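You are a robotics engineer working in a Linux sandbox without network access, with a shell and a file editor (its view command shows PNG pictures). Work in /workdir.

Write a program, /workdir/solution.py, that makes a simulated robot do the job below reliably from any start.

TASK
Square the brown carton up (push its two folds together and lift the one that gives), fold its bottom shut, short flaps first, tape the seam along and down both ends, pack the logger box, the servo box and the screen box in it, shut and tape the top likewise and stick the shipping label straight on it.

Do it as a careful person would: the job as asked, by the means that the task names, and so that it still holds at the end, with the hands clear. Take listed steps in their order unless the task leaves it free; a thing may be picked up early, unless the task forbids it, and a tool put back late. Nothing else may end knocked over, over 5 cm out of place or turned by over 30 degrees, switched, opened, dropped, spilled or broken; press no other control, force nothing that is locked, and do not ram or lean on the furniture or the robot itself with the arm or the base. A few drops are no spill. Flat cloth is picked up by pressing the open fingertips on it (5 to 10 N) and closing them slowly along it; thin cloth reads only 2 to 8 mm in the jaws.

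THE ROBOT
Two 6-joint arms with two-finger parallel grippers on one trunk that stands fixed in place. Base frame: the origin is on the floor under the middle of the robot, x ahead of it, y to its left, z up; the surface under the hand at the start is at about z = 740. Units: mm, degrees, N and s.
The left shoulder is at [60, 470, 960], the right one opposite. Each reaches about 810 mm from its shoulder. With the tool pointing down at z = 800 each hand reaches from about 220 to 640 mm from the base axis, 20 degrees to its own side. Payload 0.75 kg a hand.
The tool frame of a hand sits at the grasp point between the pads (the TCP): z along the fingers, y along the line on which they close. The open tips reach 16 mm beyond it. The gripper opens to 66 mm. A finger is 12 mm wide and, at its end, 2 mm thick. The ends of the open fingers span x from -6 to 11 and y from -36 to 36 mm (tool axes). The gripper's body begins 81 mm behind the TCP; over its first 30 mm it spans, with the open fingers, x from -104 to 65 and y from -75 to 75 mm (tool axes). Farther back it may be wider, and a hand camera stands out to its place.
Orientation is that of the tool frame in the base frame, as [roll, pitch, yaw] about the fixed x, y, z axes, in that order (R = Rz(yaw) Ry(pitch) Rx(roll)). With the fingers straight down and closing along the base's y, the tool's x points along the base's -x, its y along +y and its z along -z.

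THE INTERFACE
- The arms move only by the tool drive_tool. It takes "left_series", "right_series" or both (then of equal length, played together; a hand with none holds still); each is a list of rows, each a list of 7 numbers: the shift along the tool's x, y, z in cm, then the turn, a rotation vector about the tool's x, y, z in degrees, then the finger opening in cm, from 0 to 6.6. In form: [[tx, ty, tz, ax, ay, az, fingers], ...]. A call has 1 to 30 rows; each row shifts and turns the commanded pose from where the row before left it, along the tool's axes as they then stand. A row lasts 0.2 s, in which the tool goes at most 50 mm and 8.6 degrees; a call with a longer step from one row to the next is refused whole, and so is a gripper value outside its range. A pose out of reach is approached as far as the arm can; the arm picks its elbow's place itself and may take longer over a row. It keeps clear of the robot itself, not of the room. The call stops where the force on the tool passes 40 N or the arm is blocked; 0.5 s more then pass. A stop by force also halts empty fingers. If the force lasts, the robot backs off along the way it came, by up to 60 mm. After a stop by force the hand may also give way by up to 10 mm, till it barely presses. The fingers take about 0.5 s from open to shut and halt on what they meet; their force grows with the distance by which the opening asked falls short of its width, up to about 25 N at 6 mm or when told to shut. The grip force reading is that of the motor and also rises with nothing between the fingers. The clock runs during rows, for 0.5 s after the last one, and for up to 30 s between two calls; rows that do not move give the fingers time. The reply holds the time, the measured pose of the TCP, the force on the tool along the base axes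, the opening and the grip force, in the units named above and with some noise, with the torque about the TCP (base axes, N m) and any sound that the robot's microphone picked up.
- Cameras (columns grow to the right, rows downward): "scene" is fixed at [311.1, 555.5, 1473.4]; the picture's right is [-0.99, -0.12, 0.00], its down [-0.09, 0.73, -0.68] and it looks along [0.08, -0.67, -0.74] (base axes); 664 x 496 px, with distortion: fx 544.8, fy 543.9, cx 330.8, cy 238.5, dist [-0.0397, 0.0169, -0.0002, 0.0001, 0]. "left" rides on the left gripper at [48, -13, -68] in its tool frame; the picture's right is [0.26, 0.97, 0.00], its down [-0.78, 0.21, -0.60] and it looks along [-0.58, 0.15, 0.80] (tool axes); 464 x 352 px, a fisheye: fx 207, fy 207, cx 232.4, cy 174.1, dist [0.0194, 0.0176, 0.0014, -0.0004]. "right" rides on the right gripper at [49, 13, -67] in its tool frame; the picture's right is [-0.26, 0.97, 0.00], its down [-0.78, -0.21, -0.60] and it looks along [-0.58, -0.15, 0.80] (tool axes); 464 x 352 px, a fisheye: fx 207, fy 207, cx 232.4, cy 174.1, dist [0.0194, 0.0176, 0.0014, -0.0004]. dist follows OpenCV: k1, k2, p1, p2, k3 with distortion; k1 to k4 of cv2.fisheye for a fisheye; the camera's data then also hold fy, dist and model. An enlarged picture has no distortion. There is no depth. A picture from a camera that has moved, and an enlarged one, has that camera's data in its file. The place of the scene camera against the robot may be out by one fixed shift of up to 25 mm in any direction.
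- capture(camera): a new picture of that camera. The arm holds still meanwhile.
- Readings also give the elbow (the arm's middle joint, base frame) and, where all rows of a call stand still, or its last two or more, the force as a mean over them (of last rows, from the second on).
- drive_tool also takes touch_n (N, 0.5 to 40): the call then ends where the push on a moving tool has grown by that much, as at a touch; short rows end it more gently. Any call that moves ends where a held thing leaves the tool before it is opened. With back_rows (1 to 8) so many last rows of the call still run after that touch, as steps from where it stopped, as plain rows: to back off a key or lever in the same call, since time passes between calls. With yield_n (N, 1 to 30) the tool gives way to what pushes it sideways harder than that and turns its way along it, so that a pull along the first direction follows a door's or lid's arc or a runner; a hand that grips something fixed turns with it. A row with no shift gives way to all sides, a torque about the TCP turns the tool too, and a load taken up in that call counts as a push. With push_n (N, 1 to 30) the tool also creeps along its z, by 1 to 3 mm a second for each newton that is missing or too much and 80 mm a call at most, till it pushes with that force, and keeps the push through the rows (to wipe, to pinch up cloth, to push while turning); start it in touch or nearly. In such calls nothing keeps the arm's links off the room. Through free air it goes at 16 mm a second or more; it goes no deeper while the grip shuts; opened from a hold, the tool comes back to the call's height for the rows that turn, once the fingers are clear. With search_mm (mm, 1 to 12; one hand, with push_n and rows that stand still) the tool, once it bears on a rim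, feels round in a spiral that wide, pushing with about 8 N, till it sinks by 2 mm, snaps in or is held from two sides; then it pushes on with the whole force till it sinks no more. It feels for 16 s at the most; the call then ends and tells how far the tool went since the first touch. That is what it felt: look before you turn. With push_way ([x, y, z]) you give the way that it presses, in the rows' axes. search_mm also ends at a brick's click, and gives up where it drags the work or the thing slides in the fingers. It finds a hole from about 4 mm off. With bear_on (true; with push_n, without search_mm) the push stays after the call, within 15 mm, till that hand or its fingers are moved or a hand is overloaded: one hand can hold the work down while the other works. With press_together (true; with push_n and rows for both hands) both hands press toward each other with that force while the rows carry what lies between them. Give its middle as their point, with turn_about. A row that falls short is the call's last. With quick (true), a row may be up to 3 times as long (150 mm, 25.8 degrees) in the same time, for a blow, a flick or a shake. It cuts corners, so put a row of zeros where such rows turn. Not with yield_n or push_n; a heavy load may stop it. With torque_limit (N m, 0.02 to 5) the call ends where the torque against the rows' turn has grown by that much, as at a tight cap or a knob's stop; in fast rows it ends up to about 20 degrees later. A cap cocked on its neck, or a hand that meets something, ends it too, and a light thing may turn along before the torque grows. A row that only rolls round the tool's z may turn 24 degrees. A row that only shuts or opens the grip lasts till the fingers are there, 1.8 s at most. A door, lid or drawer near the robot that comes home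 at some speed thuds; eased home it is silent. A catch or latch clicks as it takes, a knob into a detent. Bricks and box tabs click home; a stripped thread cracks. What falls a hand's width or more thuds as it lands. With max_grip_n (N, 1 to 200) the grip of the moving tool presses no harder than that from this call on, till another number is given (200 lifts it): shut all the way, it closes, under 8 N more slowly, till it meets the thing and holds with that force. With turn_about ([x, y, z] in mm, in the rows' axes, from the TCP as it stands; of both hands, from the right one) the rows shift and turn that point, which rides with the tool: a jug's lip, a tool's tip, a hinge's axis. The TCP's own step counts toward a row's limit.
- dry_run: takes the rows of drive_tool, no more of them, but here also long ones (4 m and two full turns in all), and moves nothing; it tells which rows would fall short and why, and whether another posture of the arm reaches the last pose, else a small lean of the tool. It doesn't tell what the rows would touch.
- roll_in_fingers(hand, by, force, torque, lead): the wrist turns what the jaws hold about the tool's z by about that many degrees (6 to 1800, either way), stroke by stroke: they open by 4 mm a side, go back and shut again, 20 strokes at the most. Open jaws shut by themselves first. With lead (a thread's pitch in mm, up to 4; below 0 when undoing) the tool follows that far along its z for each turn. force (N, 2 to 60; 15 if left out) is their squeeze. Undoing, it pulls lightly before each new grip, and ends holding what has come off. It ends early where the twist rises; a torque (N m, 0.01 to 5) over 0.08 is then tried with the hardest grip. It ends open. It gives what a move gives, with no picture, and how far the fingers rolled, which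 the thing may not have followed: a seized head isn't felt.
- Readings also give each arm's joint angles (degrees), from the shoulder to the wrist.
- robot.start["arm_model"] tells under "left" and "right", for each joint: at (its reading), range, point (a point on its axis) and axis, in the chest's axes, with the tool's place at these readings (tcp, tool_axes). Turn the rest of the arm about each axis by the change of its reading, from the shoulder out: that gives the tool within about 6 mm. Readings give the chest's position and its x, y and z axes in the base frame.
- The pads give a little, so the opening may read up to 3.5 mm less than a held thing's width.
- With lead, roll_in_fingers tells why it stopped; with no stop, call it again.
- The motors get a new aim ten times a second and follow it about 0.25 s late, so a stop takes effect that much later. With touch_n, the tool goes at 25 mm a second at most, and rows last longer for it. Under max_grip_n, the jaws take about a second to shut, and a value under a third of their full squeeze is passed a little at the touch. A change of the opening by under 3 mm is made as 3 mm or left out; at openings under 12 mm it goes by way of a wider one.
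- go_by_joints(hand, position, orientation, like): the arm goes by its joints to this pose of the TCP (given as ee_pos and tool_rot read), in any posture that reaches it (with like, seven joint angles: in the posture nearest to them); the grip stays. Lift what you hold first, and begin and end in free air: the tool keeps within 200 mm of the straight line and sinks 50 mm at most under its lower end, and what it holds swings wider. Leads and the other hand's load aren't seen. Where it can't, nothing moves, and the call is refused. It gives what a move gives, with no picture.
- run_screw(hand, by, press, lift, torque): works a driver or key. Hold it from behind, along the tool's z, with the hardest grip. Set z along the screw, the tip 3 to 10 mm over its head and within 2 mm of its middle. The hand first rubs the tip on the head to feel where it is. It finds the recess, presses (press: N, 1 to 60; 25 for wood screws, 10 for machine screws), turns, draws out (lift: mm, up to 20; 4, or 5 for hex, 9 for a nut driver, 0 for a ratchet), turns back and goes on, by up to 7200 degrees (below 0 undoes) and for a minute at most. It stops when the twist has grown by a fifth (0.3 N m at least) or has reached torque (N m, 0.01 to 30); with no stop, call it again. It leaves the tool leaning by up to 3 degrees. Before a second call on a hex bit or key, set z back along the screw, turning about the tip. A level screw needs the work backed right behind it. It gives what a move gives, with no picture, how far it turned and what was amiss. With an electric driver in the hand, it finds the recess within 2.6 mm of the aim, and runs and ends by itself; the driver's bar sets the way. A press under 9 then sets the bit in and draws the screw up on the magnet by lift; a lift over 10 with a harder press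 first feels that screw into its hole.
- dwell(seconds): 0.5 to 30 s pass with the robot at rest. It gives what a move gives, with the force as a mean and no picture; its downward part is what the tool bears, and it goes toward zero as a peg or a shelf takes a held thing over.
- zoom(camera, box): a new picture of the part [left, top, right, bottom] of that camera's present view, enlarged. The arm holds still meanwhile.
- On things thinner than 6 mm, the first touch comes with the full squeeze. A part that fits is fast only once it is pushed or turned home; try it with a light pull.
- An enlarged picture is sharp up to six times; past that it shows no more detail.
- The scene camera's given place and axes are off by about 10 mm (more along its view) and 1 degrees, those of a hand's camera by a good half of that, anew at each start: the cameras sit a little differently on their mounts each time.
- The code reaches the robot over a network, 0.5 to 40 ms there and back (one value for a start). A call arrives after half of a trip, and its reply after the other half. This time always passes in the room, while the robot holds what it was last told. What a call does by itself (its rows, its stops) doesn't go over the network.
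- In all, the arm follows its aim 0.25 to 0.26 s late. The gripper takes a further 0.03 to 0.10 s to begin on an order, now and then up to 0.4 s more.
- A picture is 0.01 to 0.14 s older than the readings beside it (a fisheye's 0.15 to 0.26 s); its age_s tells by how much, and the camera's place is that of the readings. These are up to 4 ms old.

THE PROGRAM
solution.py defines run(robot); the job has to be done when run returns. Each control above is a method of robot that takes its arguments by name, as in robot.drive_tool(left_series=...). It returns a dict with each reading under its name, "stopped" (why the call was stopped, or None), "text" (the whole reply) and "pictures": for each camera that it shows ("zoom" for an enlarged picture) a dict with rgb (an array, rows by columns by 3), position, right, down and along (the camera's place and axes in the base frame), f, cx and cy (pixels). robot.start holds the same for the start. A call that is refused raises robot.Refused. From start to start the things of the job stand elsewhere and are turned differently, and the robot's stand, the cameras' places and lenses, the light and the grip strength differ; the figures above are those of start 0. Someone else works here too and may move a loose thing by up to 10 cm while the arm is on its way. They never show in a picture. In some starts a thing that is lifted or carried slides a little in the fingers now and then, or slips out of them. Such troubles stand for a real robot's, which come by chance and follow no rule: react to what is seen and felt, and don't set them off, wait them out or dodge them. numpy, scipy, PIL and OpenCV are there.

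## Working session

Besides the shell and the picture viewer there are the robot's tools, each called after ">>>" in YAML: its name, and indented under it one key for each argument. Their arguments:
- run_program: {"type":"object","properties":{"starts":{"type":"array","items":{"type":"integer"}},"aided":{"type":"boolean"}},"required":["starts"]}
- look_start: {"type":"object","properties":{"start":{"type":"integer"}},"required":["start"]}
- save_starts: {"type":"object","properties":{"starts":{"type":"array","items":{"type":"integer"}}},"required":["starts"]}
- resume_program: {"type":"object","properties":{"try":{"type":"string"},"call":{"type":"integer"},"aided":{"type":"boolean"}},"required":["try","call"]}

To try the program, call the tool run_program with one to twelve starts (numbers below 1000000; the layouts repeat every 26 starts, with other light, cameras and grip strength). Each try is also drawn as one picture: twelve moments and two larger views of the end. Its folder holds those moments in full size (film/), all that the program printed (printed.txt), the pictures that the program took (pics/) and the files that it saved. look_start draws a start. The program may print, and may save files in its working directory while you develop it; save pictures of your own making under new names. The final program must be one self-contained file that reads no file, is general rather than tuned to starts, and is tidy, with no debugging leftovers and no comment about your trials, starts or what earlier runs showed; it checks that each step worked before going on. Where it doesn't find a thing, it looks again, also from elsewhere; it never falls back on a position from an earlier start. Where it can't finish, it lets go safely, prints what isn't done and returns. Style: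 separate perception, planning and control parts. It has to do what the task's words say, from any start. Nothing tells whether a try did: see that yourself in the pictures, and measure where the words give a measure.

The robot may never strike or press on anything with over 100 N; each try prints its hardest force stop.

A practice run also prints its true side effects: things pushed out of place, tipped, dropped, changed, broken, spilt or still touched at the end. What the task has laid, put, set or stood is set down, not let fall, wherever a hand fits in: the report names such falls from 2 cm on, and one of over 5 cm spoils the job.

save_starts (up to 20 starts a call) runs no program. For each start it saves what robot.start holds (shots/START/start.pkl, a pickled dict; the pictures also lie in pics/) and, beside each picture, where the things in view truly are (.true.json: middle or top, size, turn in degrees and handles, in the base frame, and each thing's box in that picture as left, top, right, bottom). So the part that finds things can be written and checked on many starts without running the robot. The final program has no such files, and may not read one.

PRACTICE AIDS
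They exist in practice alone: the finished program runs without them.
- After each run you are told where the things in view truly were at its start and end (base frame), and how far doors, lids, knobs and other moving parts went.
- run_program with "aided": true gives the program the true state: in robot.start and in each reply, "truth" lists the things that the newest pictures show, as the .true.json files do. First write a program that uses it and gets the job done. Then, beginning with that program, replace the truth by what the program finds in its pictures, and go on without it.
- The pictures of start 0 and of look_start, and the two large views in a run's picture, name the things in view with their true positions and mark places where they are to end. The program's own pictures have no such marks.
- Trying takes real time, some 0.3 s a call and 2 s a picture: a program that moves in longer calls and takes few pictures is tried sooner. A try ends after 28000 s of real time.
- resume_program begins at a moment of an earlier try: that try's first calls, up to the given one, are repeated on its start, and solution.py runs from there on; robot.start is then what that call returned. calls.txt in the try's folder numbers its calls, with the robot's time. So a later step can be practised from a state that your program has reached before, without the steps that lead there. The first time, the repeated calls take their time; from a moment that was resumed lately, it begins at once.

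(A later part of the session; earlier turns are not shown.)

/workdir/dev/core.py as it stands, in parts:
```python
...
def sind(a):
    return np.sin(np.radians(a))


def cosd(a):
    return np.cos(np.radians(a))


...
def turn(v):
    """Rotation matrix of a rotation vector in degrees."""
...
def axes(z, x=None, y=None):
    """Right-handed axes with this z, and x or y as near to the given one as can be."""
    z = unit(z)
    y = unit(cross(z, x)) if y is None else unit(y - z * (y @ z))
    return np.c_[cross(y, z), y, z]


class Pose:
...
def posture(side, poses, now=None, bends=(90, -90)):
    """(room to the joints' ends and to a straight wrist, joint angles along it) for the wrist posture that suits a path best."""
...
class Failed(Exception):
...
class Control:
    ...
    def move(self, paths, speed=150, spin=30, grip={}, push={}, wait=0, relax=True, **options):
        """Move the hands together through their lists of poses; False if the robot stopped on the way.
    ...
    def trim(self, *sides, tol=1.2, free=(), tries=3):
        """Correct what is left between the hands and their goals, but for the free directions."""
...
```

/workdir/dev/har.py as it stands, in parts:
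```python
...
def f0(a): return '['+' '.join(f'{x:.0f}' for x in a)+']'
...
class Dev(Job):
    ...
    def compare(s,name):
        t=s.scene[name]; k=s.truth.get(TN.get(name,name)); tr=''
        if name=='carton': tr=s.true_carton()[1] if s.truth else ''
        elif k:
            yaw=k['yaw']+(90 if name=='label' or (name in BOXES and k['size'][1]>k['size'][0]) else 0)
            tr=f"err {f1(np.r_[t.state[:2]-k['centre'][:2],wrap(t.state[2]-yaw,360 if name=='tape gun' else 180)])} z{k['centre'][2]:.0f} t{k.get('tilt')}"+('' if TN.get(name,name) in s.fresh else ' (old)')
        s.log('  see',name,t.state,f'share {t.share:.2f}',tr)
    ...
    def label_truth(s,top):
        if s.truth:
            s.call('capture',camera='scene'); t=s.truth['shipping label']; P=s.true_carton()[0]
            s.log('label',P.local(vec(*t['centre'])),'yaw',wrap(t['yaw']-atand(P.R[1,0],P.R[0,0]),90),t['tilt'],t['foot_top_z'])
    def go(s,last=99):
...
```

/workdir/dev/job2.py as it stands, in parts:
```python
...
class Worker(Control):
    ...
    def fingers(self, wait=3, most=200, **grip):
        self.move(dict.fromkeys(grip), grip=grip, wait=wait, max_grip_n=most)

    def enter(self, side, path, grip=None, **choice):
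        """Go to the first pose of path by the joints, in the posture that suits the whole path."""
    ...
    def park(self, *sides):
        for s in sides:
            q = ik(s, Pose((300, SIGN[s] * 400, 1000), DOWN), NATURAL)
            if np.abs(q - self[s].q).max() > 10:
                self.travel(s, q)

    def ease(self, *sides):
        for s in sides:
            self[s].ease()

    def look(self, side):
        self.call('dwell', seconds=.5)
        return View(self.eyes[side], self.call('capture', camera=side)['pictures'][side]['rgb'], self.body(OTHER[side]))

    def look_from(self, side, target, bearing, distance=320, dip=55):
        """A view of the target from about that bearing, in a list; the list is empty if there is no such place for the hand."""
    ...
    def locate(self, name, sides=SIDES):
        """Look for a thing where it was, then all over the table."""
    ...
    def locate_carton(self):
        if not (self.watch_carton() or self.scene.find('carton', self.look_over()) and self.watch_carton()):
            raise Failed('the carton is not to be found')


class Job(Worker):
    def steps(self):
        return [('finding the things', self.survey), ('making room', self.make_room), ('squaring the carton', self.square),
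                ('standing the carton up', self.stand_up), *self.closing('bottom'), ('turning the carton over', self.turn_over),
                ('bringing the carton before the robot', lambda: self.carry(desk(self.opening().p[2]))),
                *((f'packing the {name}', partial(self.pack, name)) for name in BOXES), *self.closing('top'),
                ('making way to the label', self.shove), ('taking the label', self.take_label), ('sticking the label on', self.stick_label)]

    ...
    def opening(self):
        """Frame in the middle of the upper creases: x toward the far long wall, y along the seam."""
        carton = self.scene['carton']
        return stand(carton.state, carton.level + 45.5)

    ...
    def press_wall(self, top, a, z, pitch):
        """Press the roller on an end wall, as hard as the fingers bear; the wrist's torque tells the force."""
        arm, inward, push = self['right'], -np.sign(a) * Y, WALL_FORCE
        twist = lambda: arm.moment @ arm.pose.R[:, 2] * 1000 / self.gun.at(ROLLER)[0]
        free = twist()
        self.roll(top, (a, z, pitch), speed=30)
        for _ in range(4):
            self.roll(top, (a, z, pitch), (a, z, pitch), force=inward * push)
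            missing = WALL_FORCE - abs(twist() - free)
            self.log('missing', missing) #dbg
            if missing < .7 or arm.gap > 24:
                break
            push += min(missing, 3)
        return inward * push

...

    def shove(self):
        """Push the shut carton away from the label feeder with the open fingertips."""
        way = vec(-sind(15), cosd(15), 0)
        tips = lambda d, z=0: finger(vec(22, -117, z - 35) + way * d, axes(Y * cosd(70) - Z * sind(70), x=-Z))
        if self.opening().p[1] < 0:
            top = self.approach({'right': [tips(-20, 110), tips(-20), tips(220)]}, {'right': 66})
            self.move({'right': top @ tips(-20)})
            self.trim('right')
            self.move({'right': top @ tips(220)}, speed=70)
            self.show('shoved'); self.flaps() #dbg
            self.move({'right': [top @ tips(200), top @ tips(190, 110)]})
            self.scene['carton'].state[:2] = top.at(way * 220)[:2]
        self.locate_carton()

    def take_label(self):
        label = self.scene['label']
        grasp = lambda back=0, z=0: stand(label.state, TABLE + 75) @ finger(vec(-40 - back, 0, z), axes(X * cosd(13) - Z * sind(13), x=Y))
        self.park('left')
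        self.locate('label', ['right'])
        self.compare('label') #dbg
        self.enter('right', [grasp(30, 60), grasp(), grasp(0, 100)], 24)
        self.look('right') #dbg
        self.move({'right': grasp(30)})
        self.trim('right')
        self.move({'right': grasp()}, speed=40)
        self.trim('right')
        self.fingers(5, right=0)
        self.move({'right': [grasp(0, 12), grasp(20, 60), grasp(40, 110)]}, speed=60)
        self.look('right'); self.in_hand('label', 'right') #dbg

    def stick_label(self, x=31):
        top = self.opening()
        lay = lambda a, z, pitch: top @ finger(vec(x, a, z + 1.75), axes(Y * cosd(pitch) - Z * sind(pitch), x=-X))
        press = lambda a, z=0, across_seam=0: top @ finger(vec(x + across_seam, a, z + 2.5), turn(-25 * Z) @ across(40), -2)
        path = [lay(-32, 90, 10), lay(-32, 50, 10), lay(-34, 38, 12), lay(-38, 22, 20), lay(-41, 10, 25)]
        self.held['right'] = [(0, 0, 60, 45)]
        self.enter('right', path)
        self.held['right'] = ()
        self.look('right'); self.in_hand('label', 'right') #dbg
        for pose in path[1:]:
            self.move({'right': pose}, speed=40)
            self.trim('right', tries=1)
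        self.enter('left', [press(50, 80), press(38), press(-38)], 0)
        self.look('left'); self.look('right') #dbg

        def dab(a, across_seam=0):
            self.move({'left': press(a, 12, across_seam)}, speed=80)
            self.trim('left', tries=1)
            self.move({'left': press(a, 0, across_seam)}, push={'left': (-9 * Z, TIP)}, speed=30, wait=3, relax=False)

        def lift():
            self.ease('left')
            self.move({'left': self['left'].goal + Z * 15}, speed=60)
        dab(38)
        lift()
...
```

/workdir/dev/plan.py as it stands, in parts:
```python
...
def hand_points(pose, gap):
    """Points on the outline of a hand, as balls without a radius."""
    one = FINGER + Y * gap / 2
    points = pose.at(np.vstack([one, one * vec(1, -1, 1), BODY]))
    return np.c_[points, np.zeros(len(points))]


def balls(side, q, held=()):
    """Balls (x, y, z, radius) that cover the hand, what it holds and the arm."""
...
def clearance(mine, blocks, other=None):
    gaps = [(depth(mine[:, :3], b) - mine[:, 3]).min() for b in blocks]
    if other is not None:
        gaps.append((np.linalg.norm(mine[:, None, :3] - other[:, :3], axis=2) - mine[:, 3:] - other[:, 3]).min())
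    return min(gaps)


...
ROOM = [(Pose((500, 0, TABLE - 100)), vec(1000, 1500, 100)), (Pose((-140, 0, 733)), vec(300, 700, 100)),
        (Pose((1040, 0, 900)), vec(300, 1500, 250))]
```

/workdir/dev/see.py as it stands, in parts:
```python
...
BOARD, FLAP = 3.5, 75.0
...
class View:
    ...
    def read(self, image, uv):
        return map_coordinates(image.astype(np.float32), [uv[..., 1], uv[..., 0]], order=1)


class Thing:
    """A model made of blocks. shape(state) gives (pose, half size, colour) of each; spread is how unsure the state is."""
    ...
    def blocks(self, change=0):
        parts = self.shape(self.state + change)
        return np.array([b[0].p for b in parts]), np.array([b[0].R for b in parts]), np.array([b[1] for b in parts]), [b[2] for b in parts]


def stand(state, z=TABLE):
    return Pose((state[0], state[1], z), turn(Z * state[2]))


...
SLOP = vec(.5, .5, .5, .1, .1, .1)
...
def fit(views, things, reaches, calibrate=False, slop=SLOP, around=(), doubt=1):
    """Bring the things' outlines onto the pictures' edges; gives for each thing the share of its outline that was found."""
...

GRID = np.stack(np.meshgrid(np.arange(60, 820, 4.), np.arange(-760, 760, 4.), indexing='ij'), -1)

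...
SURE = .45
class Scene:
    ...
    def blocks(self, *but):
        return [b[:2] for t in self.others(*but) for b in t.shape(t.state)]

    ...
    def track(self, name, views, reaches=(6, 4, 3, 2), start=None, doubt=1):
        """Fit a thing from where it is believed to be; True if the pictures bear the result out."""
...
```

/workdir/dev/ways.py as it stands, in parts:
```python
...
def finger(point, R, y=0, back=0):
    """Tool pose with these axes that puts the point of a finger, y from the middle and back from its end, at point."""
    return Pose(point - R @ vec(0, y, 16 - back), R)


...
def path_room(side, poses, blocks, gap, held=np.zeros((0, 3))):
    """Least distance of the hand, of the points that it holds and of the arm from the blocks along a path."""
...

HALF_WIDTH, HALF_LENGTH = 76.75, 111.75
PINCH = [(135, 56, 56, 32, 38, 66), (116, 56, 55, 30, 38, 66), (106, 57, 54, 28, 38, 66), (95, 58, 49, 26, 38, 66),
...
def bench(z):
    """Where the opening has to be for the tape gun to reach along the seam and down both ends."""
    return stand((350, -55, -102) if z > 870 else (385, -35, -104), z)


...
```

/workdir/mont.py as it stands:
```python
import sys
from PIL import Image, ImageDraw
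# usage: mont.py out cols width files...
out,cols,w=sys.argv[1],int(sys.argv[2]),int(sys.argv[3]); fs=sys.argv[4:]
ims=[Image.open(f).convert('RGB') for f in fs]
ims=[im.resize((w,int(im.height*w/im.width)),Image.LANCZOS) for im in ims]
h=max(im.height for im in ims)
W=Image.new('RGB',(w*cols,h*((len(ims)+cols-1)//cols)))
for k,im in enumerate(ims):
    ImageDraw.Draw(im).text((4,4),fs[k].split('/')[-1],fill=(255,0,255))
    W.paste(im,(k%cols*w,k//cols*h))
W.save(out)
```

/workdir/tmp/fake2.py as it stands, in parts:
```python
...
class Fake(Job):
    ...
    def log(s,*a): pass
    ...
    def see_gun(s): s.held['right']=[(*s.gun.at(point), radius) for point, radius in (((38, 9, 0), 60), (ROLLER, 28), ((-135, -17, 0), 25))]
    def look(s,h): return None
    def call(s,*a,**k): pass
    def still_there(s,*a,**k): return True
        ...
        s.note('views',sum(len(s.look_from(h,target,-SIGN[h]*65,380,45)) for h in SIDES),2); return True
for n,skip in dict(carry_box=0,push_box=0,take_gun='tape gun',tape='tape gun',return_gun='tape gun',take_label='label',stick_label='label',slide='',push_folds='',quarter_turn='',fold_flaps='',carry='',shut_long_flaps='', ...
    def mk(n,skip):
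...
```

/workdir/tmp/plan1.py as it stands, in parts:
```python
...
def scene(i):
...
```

>>> resume_program:
  try: "111_start39"
  call: 401
  aided: true

```text
start 39: the program ran to its end; ended at 665 s after 84 calls; force stops 0; side effects: none; picture: runs/112_start39/film.png
truly, at the start (base frame, mm): brown carton middle [400.0, -186.0, 742.0], turned -104.0 degrees; logger box middle [416.0, 98.0, 760.0], turned 150.0 degrees; brown carton inside top [361.0, -176.0, 818.0], turned -104.0 degrees; servo box middle [609.0, 55.0, 757.0], turned -127.0 degrees; screen box middle [640.0, -103.0, 755.0], turned -38.0 degrees; shipping label middle [611.0, -282.0, 815.0], turned -85.0 degrees; brown carton back wall middle [362.0, -331.0, 751.0], turned to 178.0 degrees (shut 90.0, open 0.0); brown carton back top flap middle [444.0, -352.0, 751.0], turned to 0.0 degrees (shut 90.0, open 0.0); brown carton left bottom flap middle [331.0, -132.0, 748.0], turned to 0.0 degrees (shut 90.0, open 0.0); brown carton back bottom flap middle [281.0, -310.0, 751.0], turned to 0.0 degrees (shut 90.0, open 0.0); brown carton left wall middle [409.0, -152.0, 748.0], turned to 2.0 degrees (shut 90.0, open 0.0); brown carton front bottom flap middle [319.0, -165.0, 742.0], turned to 0.0 degrees (shut 90.0, open 0.0); brown carton front top flap middle [481.0, -207.0, 742.0], turned to 0.0 degrees (shut 90.0, open 0.0); brown carton left top flap middle [486.0, -172.0, 748.0], turned to 0.0 degrees (shut 90.0, open 0.0); label feeder middle [637.0, -280.0, 777.0], turned -85.0 degrees; red tape gun middle [460.0, -550.0, 769.0], turned 35.0 degrees
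truly, at the end (base frame, mm): brown carton middle [365.0, 24.0, 861.0], turned 167.0 degrees; logger box middle [457.0, 428.0, 760.0], turned -96.0 degrees; brown carton inside top [349.0, -51.0, 901.0], turned 167.0 degrees; servo box middle [517.0, 517.0, 757.0], turned -84.0 degrees; screen box middle [488.0, -353.0, 755.0], turned 12.0 degrees; shipping label middle [611.0, -282.0, 815.0], turned -85.0 degrees; brown carton right bottom flap middle [280.0, -34.0, 903.0], turned to 90.0 degrees (shut 90.0, open 0.0); brown carton right wall middle [243.0, -28.0, 861.0], turned to 92.4 degrees (shut 90.0, open 0.0); brown carton back bottom flap middle [347.0, -90.0, 907.0], turned to 90.2 degrees (shut 90.0, open 0.0); brown carton front bottom flap middle [357.0, -13.0, 907.0], turned to 90.3 degrees (shut 90.0, open 0.0); brown carton back wall middle [338.0, -128.0, 861.0], turned to 87.6 degrees (shut 90.0, open 0.0); brown carton right top flap middle [243.0, -28.0, 782.0], turned to -0.0 degrees (shut 90.0, open 0.0); brown carton left bottom flap middle [423.0, -69.0, 903.0], turned to 90.0 degrees (shut 90.0, open 0.0); brown carton back top flap middle [338.0, -128.0, 778.0], turned to -1.0 degrees (shut 90.0, open 0.0); brown carton front top flap middle [365.0, 23.0, 778.0], turned to 1.5 degrees (shut 90.0, open 0.0); brown carton left wall middle [461.0, -76.0, 861.0], turned to 92.4 degrees (shut 90.0, open 0.0)
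truly, parts that move: brown carton back wall turns from 90 (shut) to 0 (open) degrees: 178 at the start, 87.6 to 178 on the way, 87.6 at the end; brown carton back top flap turns from 90 (shut) to 0 (open) degrees: 0 at the start, -1 to 2.2 on the way, -1 at the end; brown carton left bottom flap turns from 90 (shut) to 0 (open) degrees: 0 at the start, 0 to 90 on the way, 90 at the end; brown carton back bottom flap turns from 90 (shut) to 0 (open) degrees: 0 at the start, -1.9 to 90.3 on the way, 90.2 at the end; brown carton left wall turns from 90 (shut) to 0 (open) degrees: 2 at the start, 2 to 92.4 on the way, 92.4 at the end; brown carton front bottom flap turns from 90 (shut) to 0 (open) degrees: 0 at the start, 0 to 90.3 on the way, 90.3 at the end; brown carton front top flap turns from 90 (shut) to 0 (open) degrees: 0 at the start, 0 to 3 on the way, 1.5 at the end; brown carton left top flap turns from 90 (shut) to 0 (open) degrees: 0 at the start, 0 to 0 on the way, 0 at the end
```

```bash
cd /workdir; tmp/L 39 . 70 190; ls runs/112_start39/pics | tail -30 | tr '\n' ' '
```

```text
[401] resumed /workdir/runs/111_start39/key_gun401.pkl 0.08
[404] roll [138 -52 84] [0 0 0] e [-0 -0.2 -5.9] [-0.4 -0.3 -0.2] F [-1.6 1.2 -5.1] M [0.5 -1.9 0.8] gap 22.00
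[406]   gun [3.4 -0.6 -3.5 -0.4 3 0.2] share 0.81 gap 22.00
[409]    gun d[0 -0 -0 -0 -0 0] pv53 roller[15 135 -56] ph85 axis[-0 3] u167.3/-0.00 th92.4 bot 90 90 89 90
[410] roll [132 -52 84] [0 0 0] e [-0.4 -0.8 -4.9] [-0.5 -0.5 0.1] F [-1.5 1.5 -5.2] M [-0.9 -0.4 0.5] gap 22.00
[413] roll [125 -52 84] [0 0 0] e [1.5 1.1 -0.9] [-0 -0.3 -0.1] F [-4.4 4 -4.6] M [0.2 -0.2 0.2] gap 22.00
[414] roll [125 -52 84] [-0 -6.5 -0] e [-2.2 -4.3 -0.2] [-0.9 0 -0.3] F [-2 5.9 -5.2] M [6.7 -2.1 -5.2] gap 22.00
[414] missing 1.95
[415] roll [125 -52 84] [-0 -8.4 -0] e [-5.5 -10.6 -0.3] [-1.8 -0.2 -0.3] F [3.2 2.5 -8.3] M [7.8 -0.8 -5.7] gap 23.00
[415] missing 1.59
[416] roll [125 -52 84] [-0 -10 -0] e [-6.8 -13.1 -0.4] [-2.4 -0 -0.8] F [-2.2 9.2 -5.1] M [4.2 -0.1 -6.3] gap 23.40
[416] missing 1.07
[417] roll [125 -52 84] [-0 -11.1 -0] e [-8.1 -14.7 -0.1] [-2.3 -0 -0.6] F [-1.2 6.9 -3.2] M [5 -0.1 -7.4] gap 23.80
[417] missing 0.10
[418] >> heard: rip
[418] roll [125 -3 84] [-0 -11.1 -0] e [-9.4 -15.1 -1.7] [-2.7 -0.1 -0.4] F [12.7 -5.1 -11.1] M [7.3 -3 -6.8] gap 23.80
[421]    gun d[1 1 1 4 1 -7] pv52 roller[-4 125 -7] ph79 axis[3 1] u167.3/-0.00 th92.4 bot 90 90 89 90
[422] roll [128 18 79] [0 0 0] e [0.2 2.6 -0.8] [-0.3 -0.3 -0.4] F [-4.7 5.3 -3.5] M [-1.4 -1.5 1.3] gap 22.00
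[424]   gun [2.5 0.5 1.7 0.5 0.6 -0.4] share 0.83 gap 22.00
[427]    gun d[-0 -0 -0 -0 0 0] pv53 roller[4 131 15] ph79 axis[-0 1] u167.2/-0.00 th92.4 bot 90 90 89 90
[428] roll [108 18 79] [0 0 0] e [-1.8 0.5 0.5] [-0.1 0 -0.2] F [-11 7.2 1.7] M [-0.7 1.2 0.4] gap 22.00
[430] >> heard: rip
[430] roll [108 13.3 79] [-0 -0 -16] e [1.6 -1.3 0.2] [0.1 0 0.5] F [-11.6 7.7 10.4] M [-2 1.7 0.4] gap 22.00
[431] >> heard: rip
[431] roll [45 13.3 79] [-0 -0 -16] e [4.8 4.5 0.4] [1.2 -0.4 0.3] F [-6.2 5.5 6] M [1.9 -2.5 -0.7] gap 22.00
[434]    gun d[-0 -0 0 -0 -0 0] pv53 roller[6 52 14] ph78 axis[0 0] u167.3/-0.00 th92.4 bot 90 90 90 90
[437] >> heard: rip
[437] left off | L [294 -92 975] e[-0 -1 1 -0 -0 -0] F[-2 2 -1] g66 | R [399 -64 1112] e[2 -6 1 -1 -1 0] F[3 1 3] g22
[439] >> heard: rip, rip, rip
[439] roll [-104 13.3 79] [-0 -0 -16] e [4 2.1 0.5] [1.1 -0.3 0.4] F [-9.8 2.4 8.1] M [2.1 -1.4 -0.9] gap 22.00
[445]    gun d[-1 -0 2 -1 1 -0] pv52 roller[7 -100 13] ph78 axis[1 1] u167.3/-0.00 th92.4 bot 90 90 90 90
[446] roll [-134 5 32] [0 0 0] e [2.7 -1.2 1.5] [0.2 0.1 0.1] F [6.4 3.1 -8.2] M [-1.6 -1.6 1.8] gap 22.00
[448]   gun [-1.1 -0 1 -1.4 2 -0.2] share 0.72 gap 22.00
[451]    gun d[-0 0 0 -0 0 -0] pv50 roller[8 -137 5] ph33 axis[-1 2] u167.4/0.00 th92.4 bot 90 90 90 90
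[452] roll [-132 -5 32] [0 0 0] e [1.7 -0.7 1.7] [-0 0.1 0.1] F [-8.9 -6.4 -3.7] M [-2.1 3.4 2.4] gap 22.00
[454] roll [-125 -5 32] [0 0 0] e [0.6 -2.6 -0.7] [0.1 -0.1 0.1] F [-4.7 -3.8 -6.3] M [-0.5 1.9 2] gap 22.00
[455] >> heard: rip
[455] roll [-125 -5 32] [0 6.5 0] e [-0.4 4.6 -0.3] [0.8 -0.8 -0.2] F [-9.2 -8 -4.2] M [-8 -0.8 5.8] gap 22.70
[455] missing 4.07
[456] roll [-125 -5 32] [0 9.5 0] e [-0.4 7.6 -0.1] [1.4 -1.3 -0.4] F [-4.6 -7.6 -5.5] M [-10.1 -2.1 7.5] gap 23.40
[456] missing 2.71
[457] roll [-125 -5 32] [0 12.2 0] e [-0.4 8.1 0.4] [1.5 -1.2 -0.4] F [-6.6 -12.9 -4.4] M [-9.2 2.1 9.1] gap 23.80
[457] missing 1.41
[458] >> heard: rip
[458] roll [-125 -5 32] [0 13.6 0] e [-1.5 11.8 1.2] [2 -1.3 -0.6] F [-3.7 -9.9 -6.7] M [-9.3 -3.3 8.9] gap 24.80
[458] missing 1.57
[459] >> heard: rip
[459] roll [-125 -52 32] [0 13.6 0] e [0.2 12.8 1] [2.7 -2.5 -0.2] F [0.4 -9.3 0.9] M [-9.9 3.9 8.3] gap 25.60
[462]    gun d[1 0 3 -1 9 15] pv43 roller[24 -133 -72] ph41 axis[-14 -2] u167.4/0.00 th92.4 bot 90 90 90 90
[463] >> heard: snap
[463] roll [-125 -52 46] [0 9.5 0] e [0.9 9.8 2.8] [3.4 -1.8 1] F [-11.7 -11.1 -5.4] M [-2.5 0.7 4.2] gap 25.90
[464] roll [-150 70 55] [0 0 0] e [1.1 -0 0.6] [0.3 -0.1 -0.1] F [-4.5 -1.6 -2] M [-0.9 2.6 1.6] gap 25.20
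[465] left off | L [383 -112 1019] e[1 -0 0 -0 -0 0] F[10 -9 1] g66 | R [131 -0 1151] e[-0 -1 1 -0 -0 -0] F[-1 3 -4] g25
[479]   see tape gun [466.6 -548.9 36.5] share 0.87 err [-0.4 -0.9 0.5] z769 t0
[483] tape #####################################################################
[483] TAPE 57 227 57
483_scene.json 483_scene.png 484_zoom.json 484_zoom.png 492_right.json 492_right.png 493_scene.json 493_scene.png 496_right.json 496_right.png 498_right.json 498_right.png 499_scene.json 499_scene.png 509_right.json 509_right.png 510_scene.json 510_scene.png 514_scene.json 514_scene.png 515_zoom.json 515_zoom.png 527_right.json 527_right.png 531_right.json 531_right.png 532_scene.json 532_scene.png 533_zoom.json 533_zoom.png 
```

```bash
cd /workdir/runs/112_start39/pics; ls | tail -60 | grep png | tr '\n' ' '; python /workdir/mont.py /workdir/tmp/m.png 2 600 $(ls *zoom.png) $(ls *_right.png | tail -1) $(ls *_left.png | tail -1)
```

```text
449_scene.png 454_right.png 456_right.png 457_scene.png 468_right.png 469_scene.png 472_right.png 474_right.png 475_scene.png 481_right.png 482_scene.png 483_scene.png 484_zoom.png 492_right.png 493_scene.png 496_right.png 498_right.png 499_scene.png 509_right.png 510_scene.png 514_scene.png 515_zoom.png 527_right.png 531_right.png 532_scene.png 533_zoom.png ls: cannot access '*_left.png': No such file or directory
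```

View /workdir/tmp/m.png

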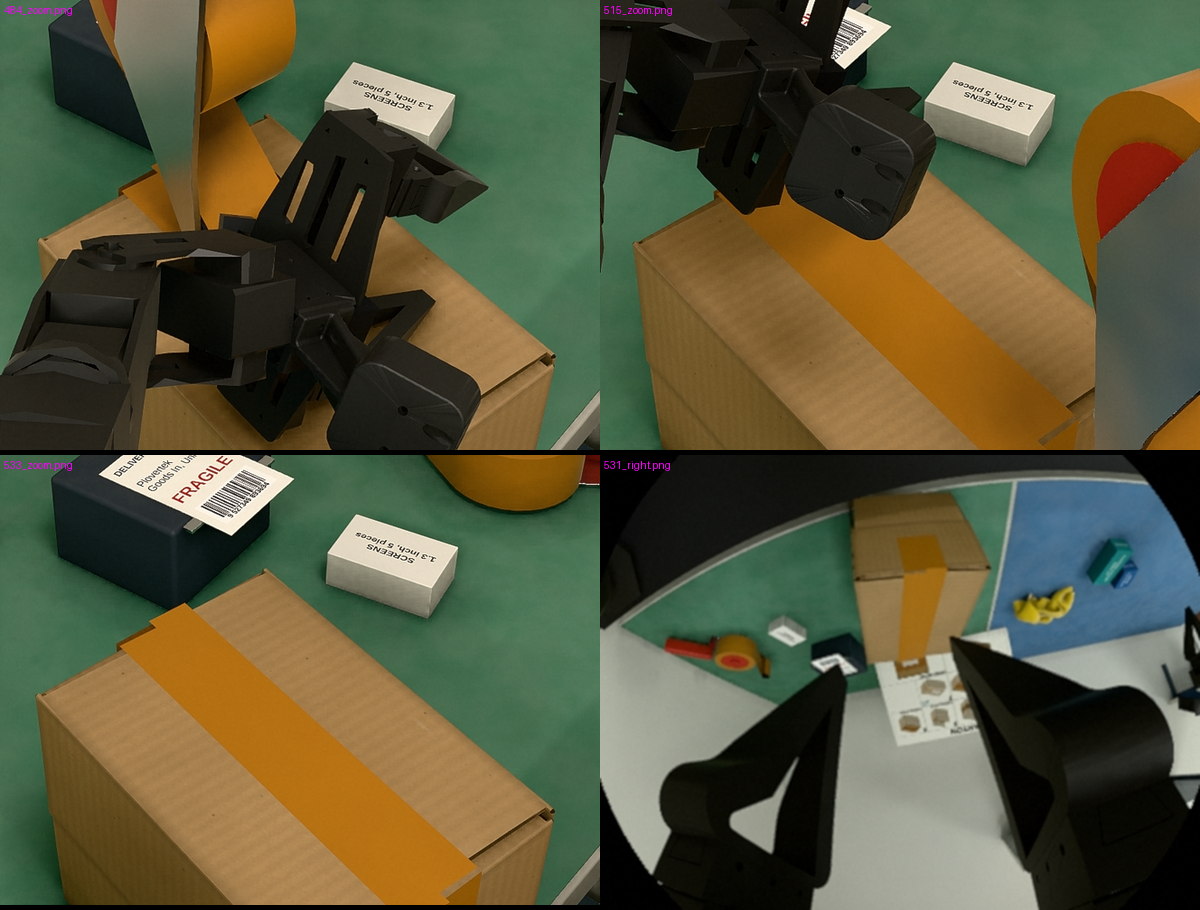

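```bash
cd /workdir; cat > tmp/q2.py <<'E'
import sys; sys.path.insert(0,'/workdir/dev'); sys.path.insert(0,'/workdir/tmp')
from plan1 import *
top=bench(833); cb=[(top-Z*45.5,vec(79,114,47.5))]
for i in range(26):
    S=scene(i); label=S['label']
    grasp = lambda back=0, z=0: stand(label.state, TABLE + 75) @ finger(vec(-40 - back, 0, z), axes(X * cosd(13) - Z * sind(13), x=Y))
    P=[grasp(30,60),grasp(30),grasp(),grasp(40,110)]
    r,q=posture('right',P)
    print(i,f0(label.state),'room',round(r),f0(q[0]),'carton',round(path_room('right',P,cb,24)),'gun',round(path_room('right',P,S.blocks('label','carton',*BOXES),24)),'room',round(path_room('right',P,ROOM,24)))
x=31
lay = lambda a, z, pitch: top @ finger(vec(x, a, z + 1.75), axes(Y * cosd(pitch) - Z * sind(pitch), x=-X))
for P in ([lay(-32, 90, 10), lay(-32, 50, 10), lay(-34, 38, 12), lay(-38, 22, 20), lay(-41, 10, 25)],[lay(-41,12,25),lay(-70,12,25)],[lay(-70,12,25),lay(-80,90,25)]):
    r,q=posture('right',P); print('lay',round(r),f0(q[0]),f0(q[-1]),path_room('right',P,ROOM,10),path_room('right',P,cb,10))
R=lay(-41,10,25); qr=posture('right',[R])[1][0]
for sl in (40,55,70):
 for yaw in (-25,-10,0,15,30):
  for sg in (1,-1):
    press = lambda a, z=0, c=0: top @ finger(vec(x + c, a, z + 2.5), turn(yaw * Z) @ axes(X * cosd(sl) - Z * sind(sl), x=sg*Y), -2)
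    r,q=posture('left',[press(50,80),press(45,0,26),press(-45,0,26),press(-45,0,-26),press(45,0,-26)])
    if r>5: print(sl,yaw,sg,round(r),f0(q[0]),'hands',round(clearance(hand_points(press(5),0),[],balls('right',qr))))
E
python tmp/q2.py
```

```text
0 [539 -321 3] room 29 [34 22 144 34 -65 82] carton 137 gun 75 room 21
1 [603 -262 18] room 40 [24 27 131 7 -55 87] carton 102 gun 65 room 21
2 [630 -346 6] room 40 [18 27 130 14 -55 84] carton 157 gun 25 room 21
3 [630 -380 0] room 39 [17 27 131 20 -56 82] carton 176 gun 25 room 21
4 [626 -242 -18] room 39 [46 40 99 79 -64 49] carton -14 gun 152 room 21
5 [562 -310 -8] room 42 [42 27 131 -124 64 -109] carton 94 gun 75 room 21
6 [580 -430 0] room 30 [9 22 143 10 -63 87] carton 227 gun 25 room 21
7 [628 -236 6] room 45 [35 31 119 37 -52 72] carton 47 gun 51 room 21
8 [612 -223 -28] room 29 [51 47 84 93 -73 40] carton -23 gun 212 room 21
9 [630 -280 0] room 43 [33 31 121 41 -54 71] carton 76 gun 25 room 21
10 [621 -350 7] room 39 [17 26 132 12 -56 86] carton 162 gun 24 room 21
11 [669 -407 -5] room 45 [15 30 122 25 -51 78] carton 187 gun 32 room 21
12 [566 -303 19] room 31 [17 23 141 -2 -62 90] carton 152 gun 49 room 21
13 [611 -282 5] room 41 [31 28 128 31 -56 77] carton 89 gun 70 room 21
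14 [590 -321 -7] room 37 [36 27 129 50 -61 72] carton 102 gun 83 room 21
15 [630 -280 0] room 43 [33 31 121 41 -54 71] carton 76 gun 25 room 21
16 [626 -237 -20] room 37 [47 42 96 82 -65 47] carton -12 gun 183 room 21
17 [630 -280 0] room 43 [33 31 121 41 -54 71] carton 76 gun 25 room 21
18 [580 -280 0] room 37 [38 27 130 44 -60 74] carton 80 gun 99 room 21
19 [630 -380 0] room 39 [17 27 131 20 -56 82] carton 176 gun 25 room 21
20 [564 -253 11] room 35 [36 25 135 28 -60 81] carton 85 gun 89 room 21
21 [488 -264 -6] room 39 [58 25 136 -111 69 -108] carton 72 gun 76 room 13
22 [617 -226 -8] room 43 [45 36 109 -114 59 -123] carton 2 gun 160 room 21
23 [601 -243 -2] room 41 [42 31 120 54 -58 66] carton 34 gun 148 room 21
24 [578 -311 -1] room 35 [35 26 134 40 -61 77] carton 108 gun 53 room 21
25 [673 -308 -5] room 48 [29 34 113 45 -51 67] carton 89 gun 24 room 21
lay 32 [80 40 89 -80 87 -141] [79 43 89 -69 76 -140] 34.35600092572969 3.4058454907434452
lay 33 [79 43 89 -69 76 -140] [83 43 89 -67 78 -139] 6.217424863725796 5.405845490743445
lay 25 [83 43 89 -67 78 -139] [84 34 87 -65 83 -148] 6.217424863725796 5.405845490743445
40 -10 1 8 [43 59 33 -131 -75 11] hands 21
40 -10 -1 9 [42 58 34 49 74 10] hands 21
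40 0 1 36 [44 49 51 -130 -61 12] hands 16
40 0 -1 36 [44 49 52 50 60 11] hands 16
40 15 1 34 [47 41 67 -130 -43 19] hands 1
40 15 -1 34 [46 41 68 50 42 18] hands 7
40 30 1 15 [51 36 75 -138 -27 36] hands -24
40 30 -1 16 [50 36 76 43 27 34] hands -12
55 0 1 17 [47 57 29 -150 -75 30] hands 11
55 0 -1 22 [47 56 32 30 74 29] hands 9
55 15 1 21 [49 47 48 25 59 -138] hands -8
55 15 -1 43 [49 46 50 26 58 42] hands 1
55 30 1 31 [52 43 56 16 49 -119] hands -19
55 30 -1 31 [52 42 58 17 48 61] hands -14
```

```bash
cd /workdir; python - <<'E'
p='dev/see.py'; s=open(p).read()
s=s.replace('''GRID = np.stack(''','''def loose_label_shape(frame, state):
    """The label off its feeder: shift and turn of the place where it is pinched, and the droop at each third of its length."""
    pose, parts = frame @ stand(state, 0) @ Pose(-17 * X), []
    for droop in (0, *state[3:]):
        pose = pose @ Pose(R=turn(Y * droop)) @ Pose(38 * X)
        parts.append((pose @ Pose(-19 * X), vec(19, 38, .3), 'white'))
    return parts


GRID = np.stack(''')
open(p,'w').write(s)

p='dev/ways.py'; s=open(p).read()
s+='''

def label_grasp(skew, pitch=0, back=0, z=0):
    """The right hand, turned by skew, at the place where the label is pinched."""
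    return Pose(R=turn(Z * skew)) @ finger(vec(-back, 0, z), axes(X * cosd(pitch) - Z * sind(pitch), x=Y))


def plan_label(end, blocks):
    """The turn of the hand with which it comes to the label's end clear of the blocks."""
    def merit(skew):
        path = [end @ label_grasp(skew, 13, *step) for step in ((30, 60), (30, 0), (0, 0), (40, 110))]
        return min(20, posture('right', path)[0], path_room('right', path, blocks, 24)) - abs(skew) / 6
    return max((0, 10, 20, 30, -10, -20), key=merit)


def laying(a, z, pitch):
    """Pose over the opening of the place where the label is pinched; the label lies along the seam, on the far flap."""
    return Pose((LABEL_X, a, z + BOARD / 2), turn(90 * Z) @ turn(Y * pitch))


def dabbing(x, a, z=0):
    """The shut left hand over the opening, with its fingertips on a point of the label."""
    return finger(vec(LABEL_X + x, a, z + 2.5), axes(X * cosd(40) - Z * sind(40), x=-Y), 2)
'''
s=s.replace("HALF_WIDTH, HALF_LENGTH = 76.75, 111.75","HALF_WIDTH, LABEL_X = 76.75, 33")
open(p,'w').write(s)

p='dev/job2.py'; s=open(p).read()
i=s.index("    def shove(self):")
s=s[:i]+'''    def take_label(self):
        label, arm = self.scene['label'], self['right']
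        self.locate_carton()
        self.park('left')
        self.locate('label', ['right'])
        self.compare('label') #dbg
        end = stand(label.state, TABLE + 75) @ Pose(-40 * X)
        skew = plan_label(end, [*ROOM, *self.scene.blocks('label')])
        grasp = lambda back=0, z=0: end @ label_grasp(skew, 13, back, z)
        self.log('skew', skew) #dbg
        self.enter('right', [grasp(30, 60), grasp(), grasp(0, 100)], 24)
        self.move({'right': grasp(30)})
        self.trim('right')
        self.move({'right': grasp()}, speed=40)
        self.trim('right')
        self.fingers(5, right=0)
        self.log('pinched', arm.gap, arm.squeeze) #dbg
        self.move({'right': [grasp(0, 12), grasp(20, 60), grasp(40, 110)]}, speed=60)
        self.label = label_grasp(skew).inv()
        self.held['right'] = [(*self.label.at(45, 0, -10), 55)]

    def see_label(self, frame):
        """Shift, turn and droop of the label against this frame, as the left hand sees them together with the carton; or None."""
        view = self.look('left')
        label = Thing(partial(loose_label_shape, frame, ), (0, 0, 0, 15, 5), (5, 5, 6, 15, 10))
        self.scene.track('carton', [view], doubt=.1)
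        share = fit([view], [label], (14, 10, 6, 4, 3, 2), slop=SLOP / 100)[0]
        self.log('  label', label.state, 'share', share) #dbg
        return label.state if share > SURE else None

    def stick_label(self):
        """Lay the label's free end on the carton and press it there; then let go and press all of it down."""
        right = self['right']
        lay = lambda *step: self.opening() @ laying(*step) @ self.label.inv()
        way = [(-32, 50, 10), (-34, 38, 12), (-38, 22, 20), (-41, 10, 25)]
        self.enter('right', [lay(-32, 90, 10)] + [lay(*step) for step in way])
        self.held['right'] = ()
        self.move({'right': lay(-32, 60, 10)}, speed=40)
        self.trim('right')
        if not self.look_from('left', self.opening().at(LABEL_X, 10, 30), -70, 260, 50):
            raise Failed('the label cannot be seen')
        seen = self.see_label(right.pose @ self.label)
        if seen is None:
            raise Failed('the label is not in the hand')
        self.label = self.label @ stand(seen, 0)
        top = self.opening()
        for step in way:
            self.move({'right': lay(*step)}, speed=40)
            self.trim('right', tries=1)
        self.enter('left', [top @ dabbing(0, a, z) for a, z in ((50, 80), (38, 0), (-38, 0))], 0)

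        def dab(x, a):
            self['left'].ease()
            if self['left'].pose.p[2] < top.p[2] + 30:
                self.move({'left': self['left'].goal + Z * 15}, speed=60)
            self.move({'left': top @ dabbing(x, a, 12)}, speed=80)
            self.trim('left', tries=1)
            self.move({'left': top @ dabbing(x, a)}, push={'left': (-9 * Z, TIP)}, speed=30, wait=3, relax=False)
        dab(0, 38)
        dab(0, 8)
        self.move({'right': lay(-41, 12, 25)}, grip={'right': 10}, wait=3)
        self.move({'right': [lay(-64, 12, 25), lay(-70, 30, 25)]}, speed=30)
        self.move({'right': lay(-80, 100, 25)}, speed=80)
        self.park('right')
        for x, a in ((0, -38), (-26, -45), (26, -45), (26, 0), (26, 45), (-26, 45), (-26, 0)):
            dab(x, a)
        self.ease('left')
        self.move({'left': [self['left'].goal + Z * 15, top @ dabbing(-60, 0, 110)]})
        self.look_from('left', top.at(LABEL_X, 0, 0), -70, 260, 55)
        self.see_label(top @ laying(-40, 0, 0))
        self.label_truth(top) #dbg
        self.park('left')
'''
s=s.replace("('making way to the label', self.shove), ","")
s=s.replace("missing < .7 or arm.gap > 24","missing < .7 or arm.gap > 23.2")
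open(p,'w').write(s)
p='tmp/fake2.py'; s=open(p).read()
s=s.replace(",shove=''","").replace("    def look(s,h): return None","    def look(s,h): return None\n    def see_label(s,f): return np.zeros(5)")
open(p,'w').write(s)
E
(python tmp/fake2.py 4 8 16 22 > tmp/a.txt &  python tmp/fake2.py 21 23 6 11 > tmp/b.txt; wait); cat tmp/a.txt tmp/b.txt
```

```text
4 1carry_box/r:lab=1 1carry_box/r:sing=11 6take_gun/r:sing=10 6return_gun/r:sing=9 14take_gun/r:sing=10 14return_gun/r:sing=9 
8 6take_gun/r:sing=11 6take_gun/r:base=5 6tape/r:joint=8 6return_gun/r:base=5 6return_gun/r:sing=11 14take_gun/r:sing=11 14take_gun/r:base=5 14tape/r:joint=8 14return_gun/r:base=5 14return_gun/r:sing=11 16stick_label/r:base=10 
16 6take_gun/r:sing=12 6return_gun/r:sing=12 14take_gun/r:sing=12 14return_gun/r:sing=12 
22 6take_gun/r:sing=12 6return_gun/r:sing=12 14take_gun/r:sing=12 14return_gun/r:sing=12 
21 1slide/r:sing=12 2push_folds/r:lab=8 10carry_box/r:lab=7 11carry_box/l:sing=10 
23 1carry_box/r:sing=10 6take_gun/r:sing=12 14take_gun/r:sing=12 
6 
11 1slide/r:lab=3 1push_box/r:sing=8 1carry_box/r:sing=7 
```

```bash
cd /workdir; cat > solution.py <<'E'
import sys; sys.path.insert(0,'/workdir/dev')
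from har import *
def run(robot): Dev(robot).go()
E
```

```text
(no output)
```

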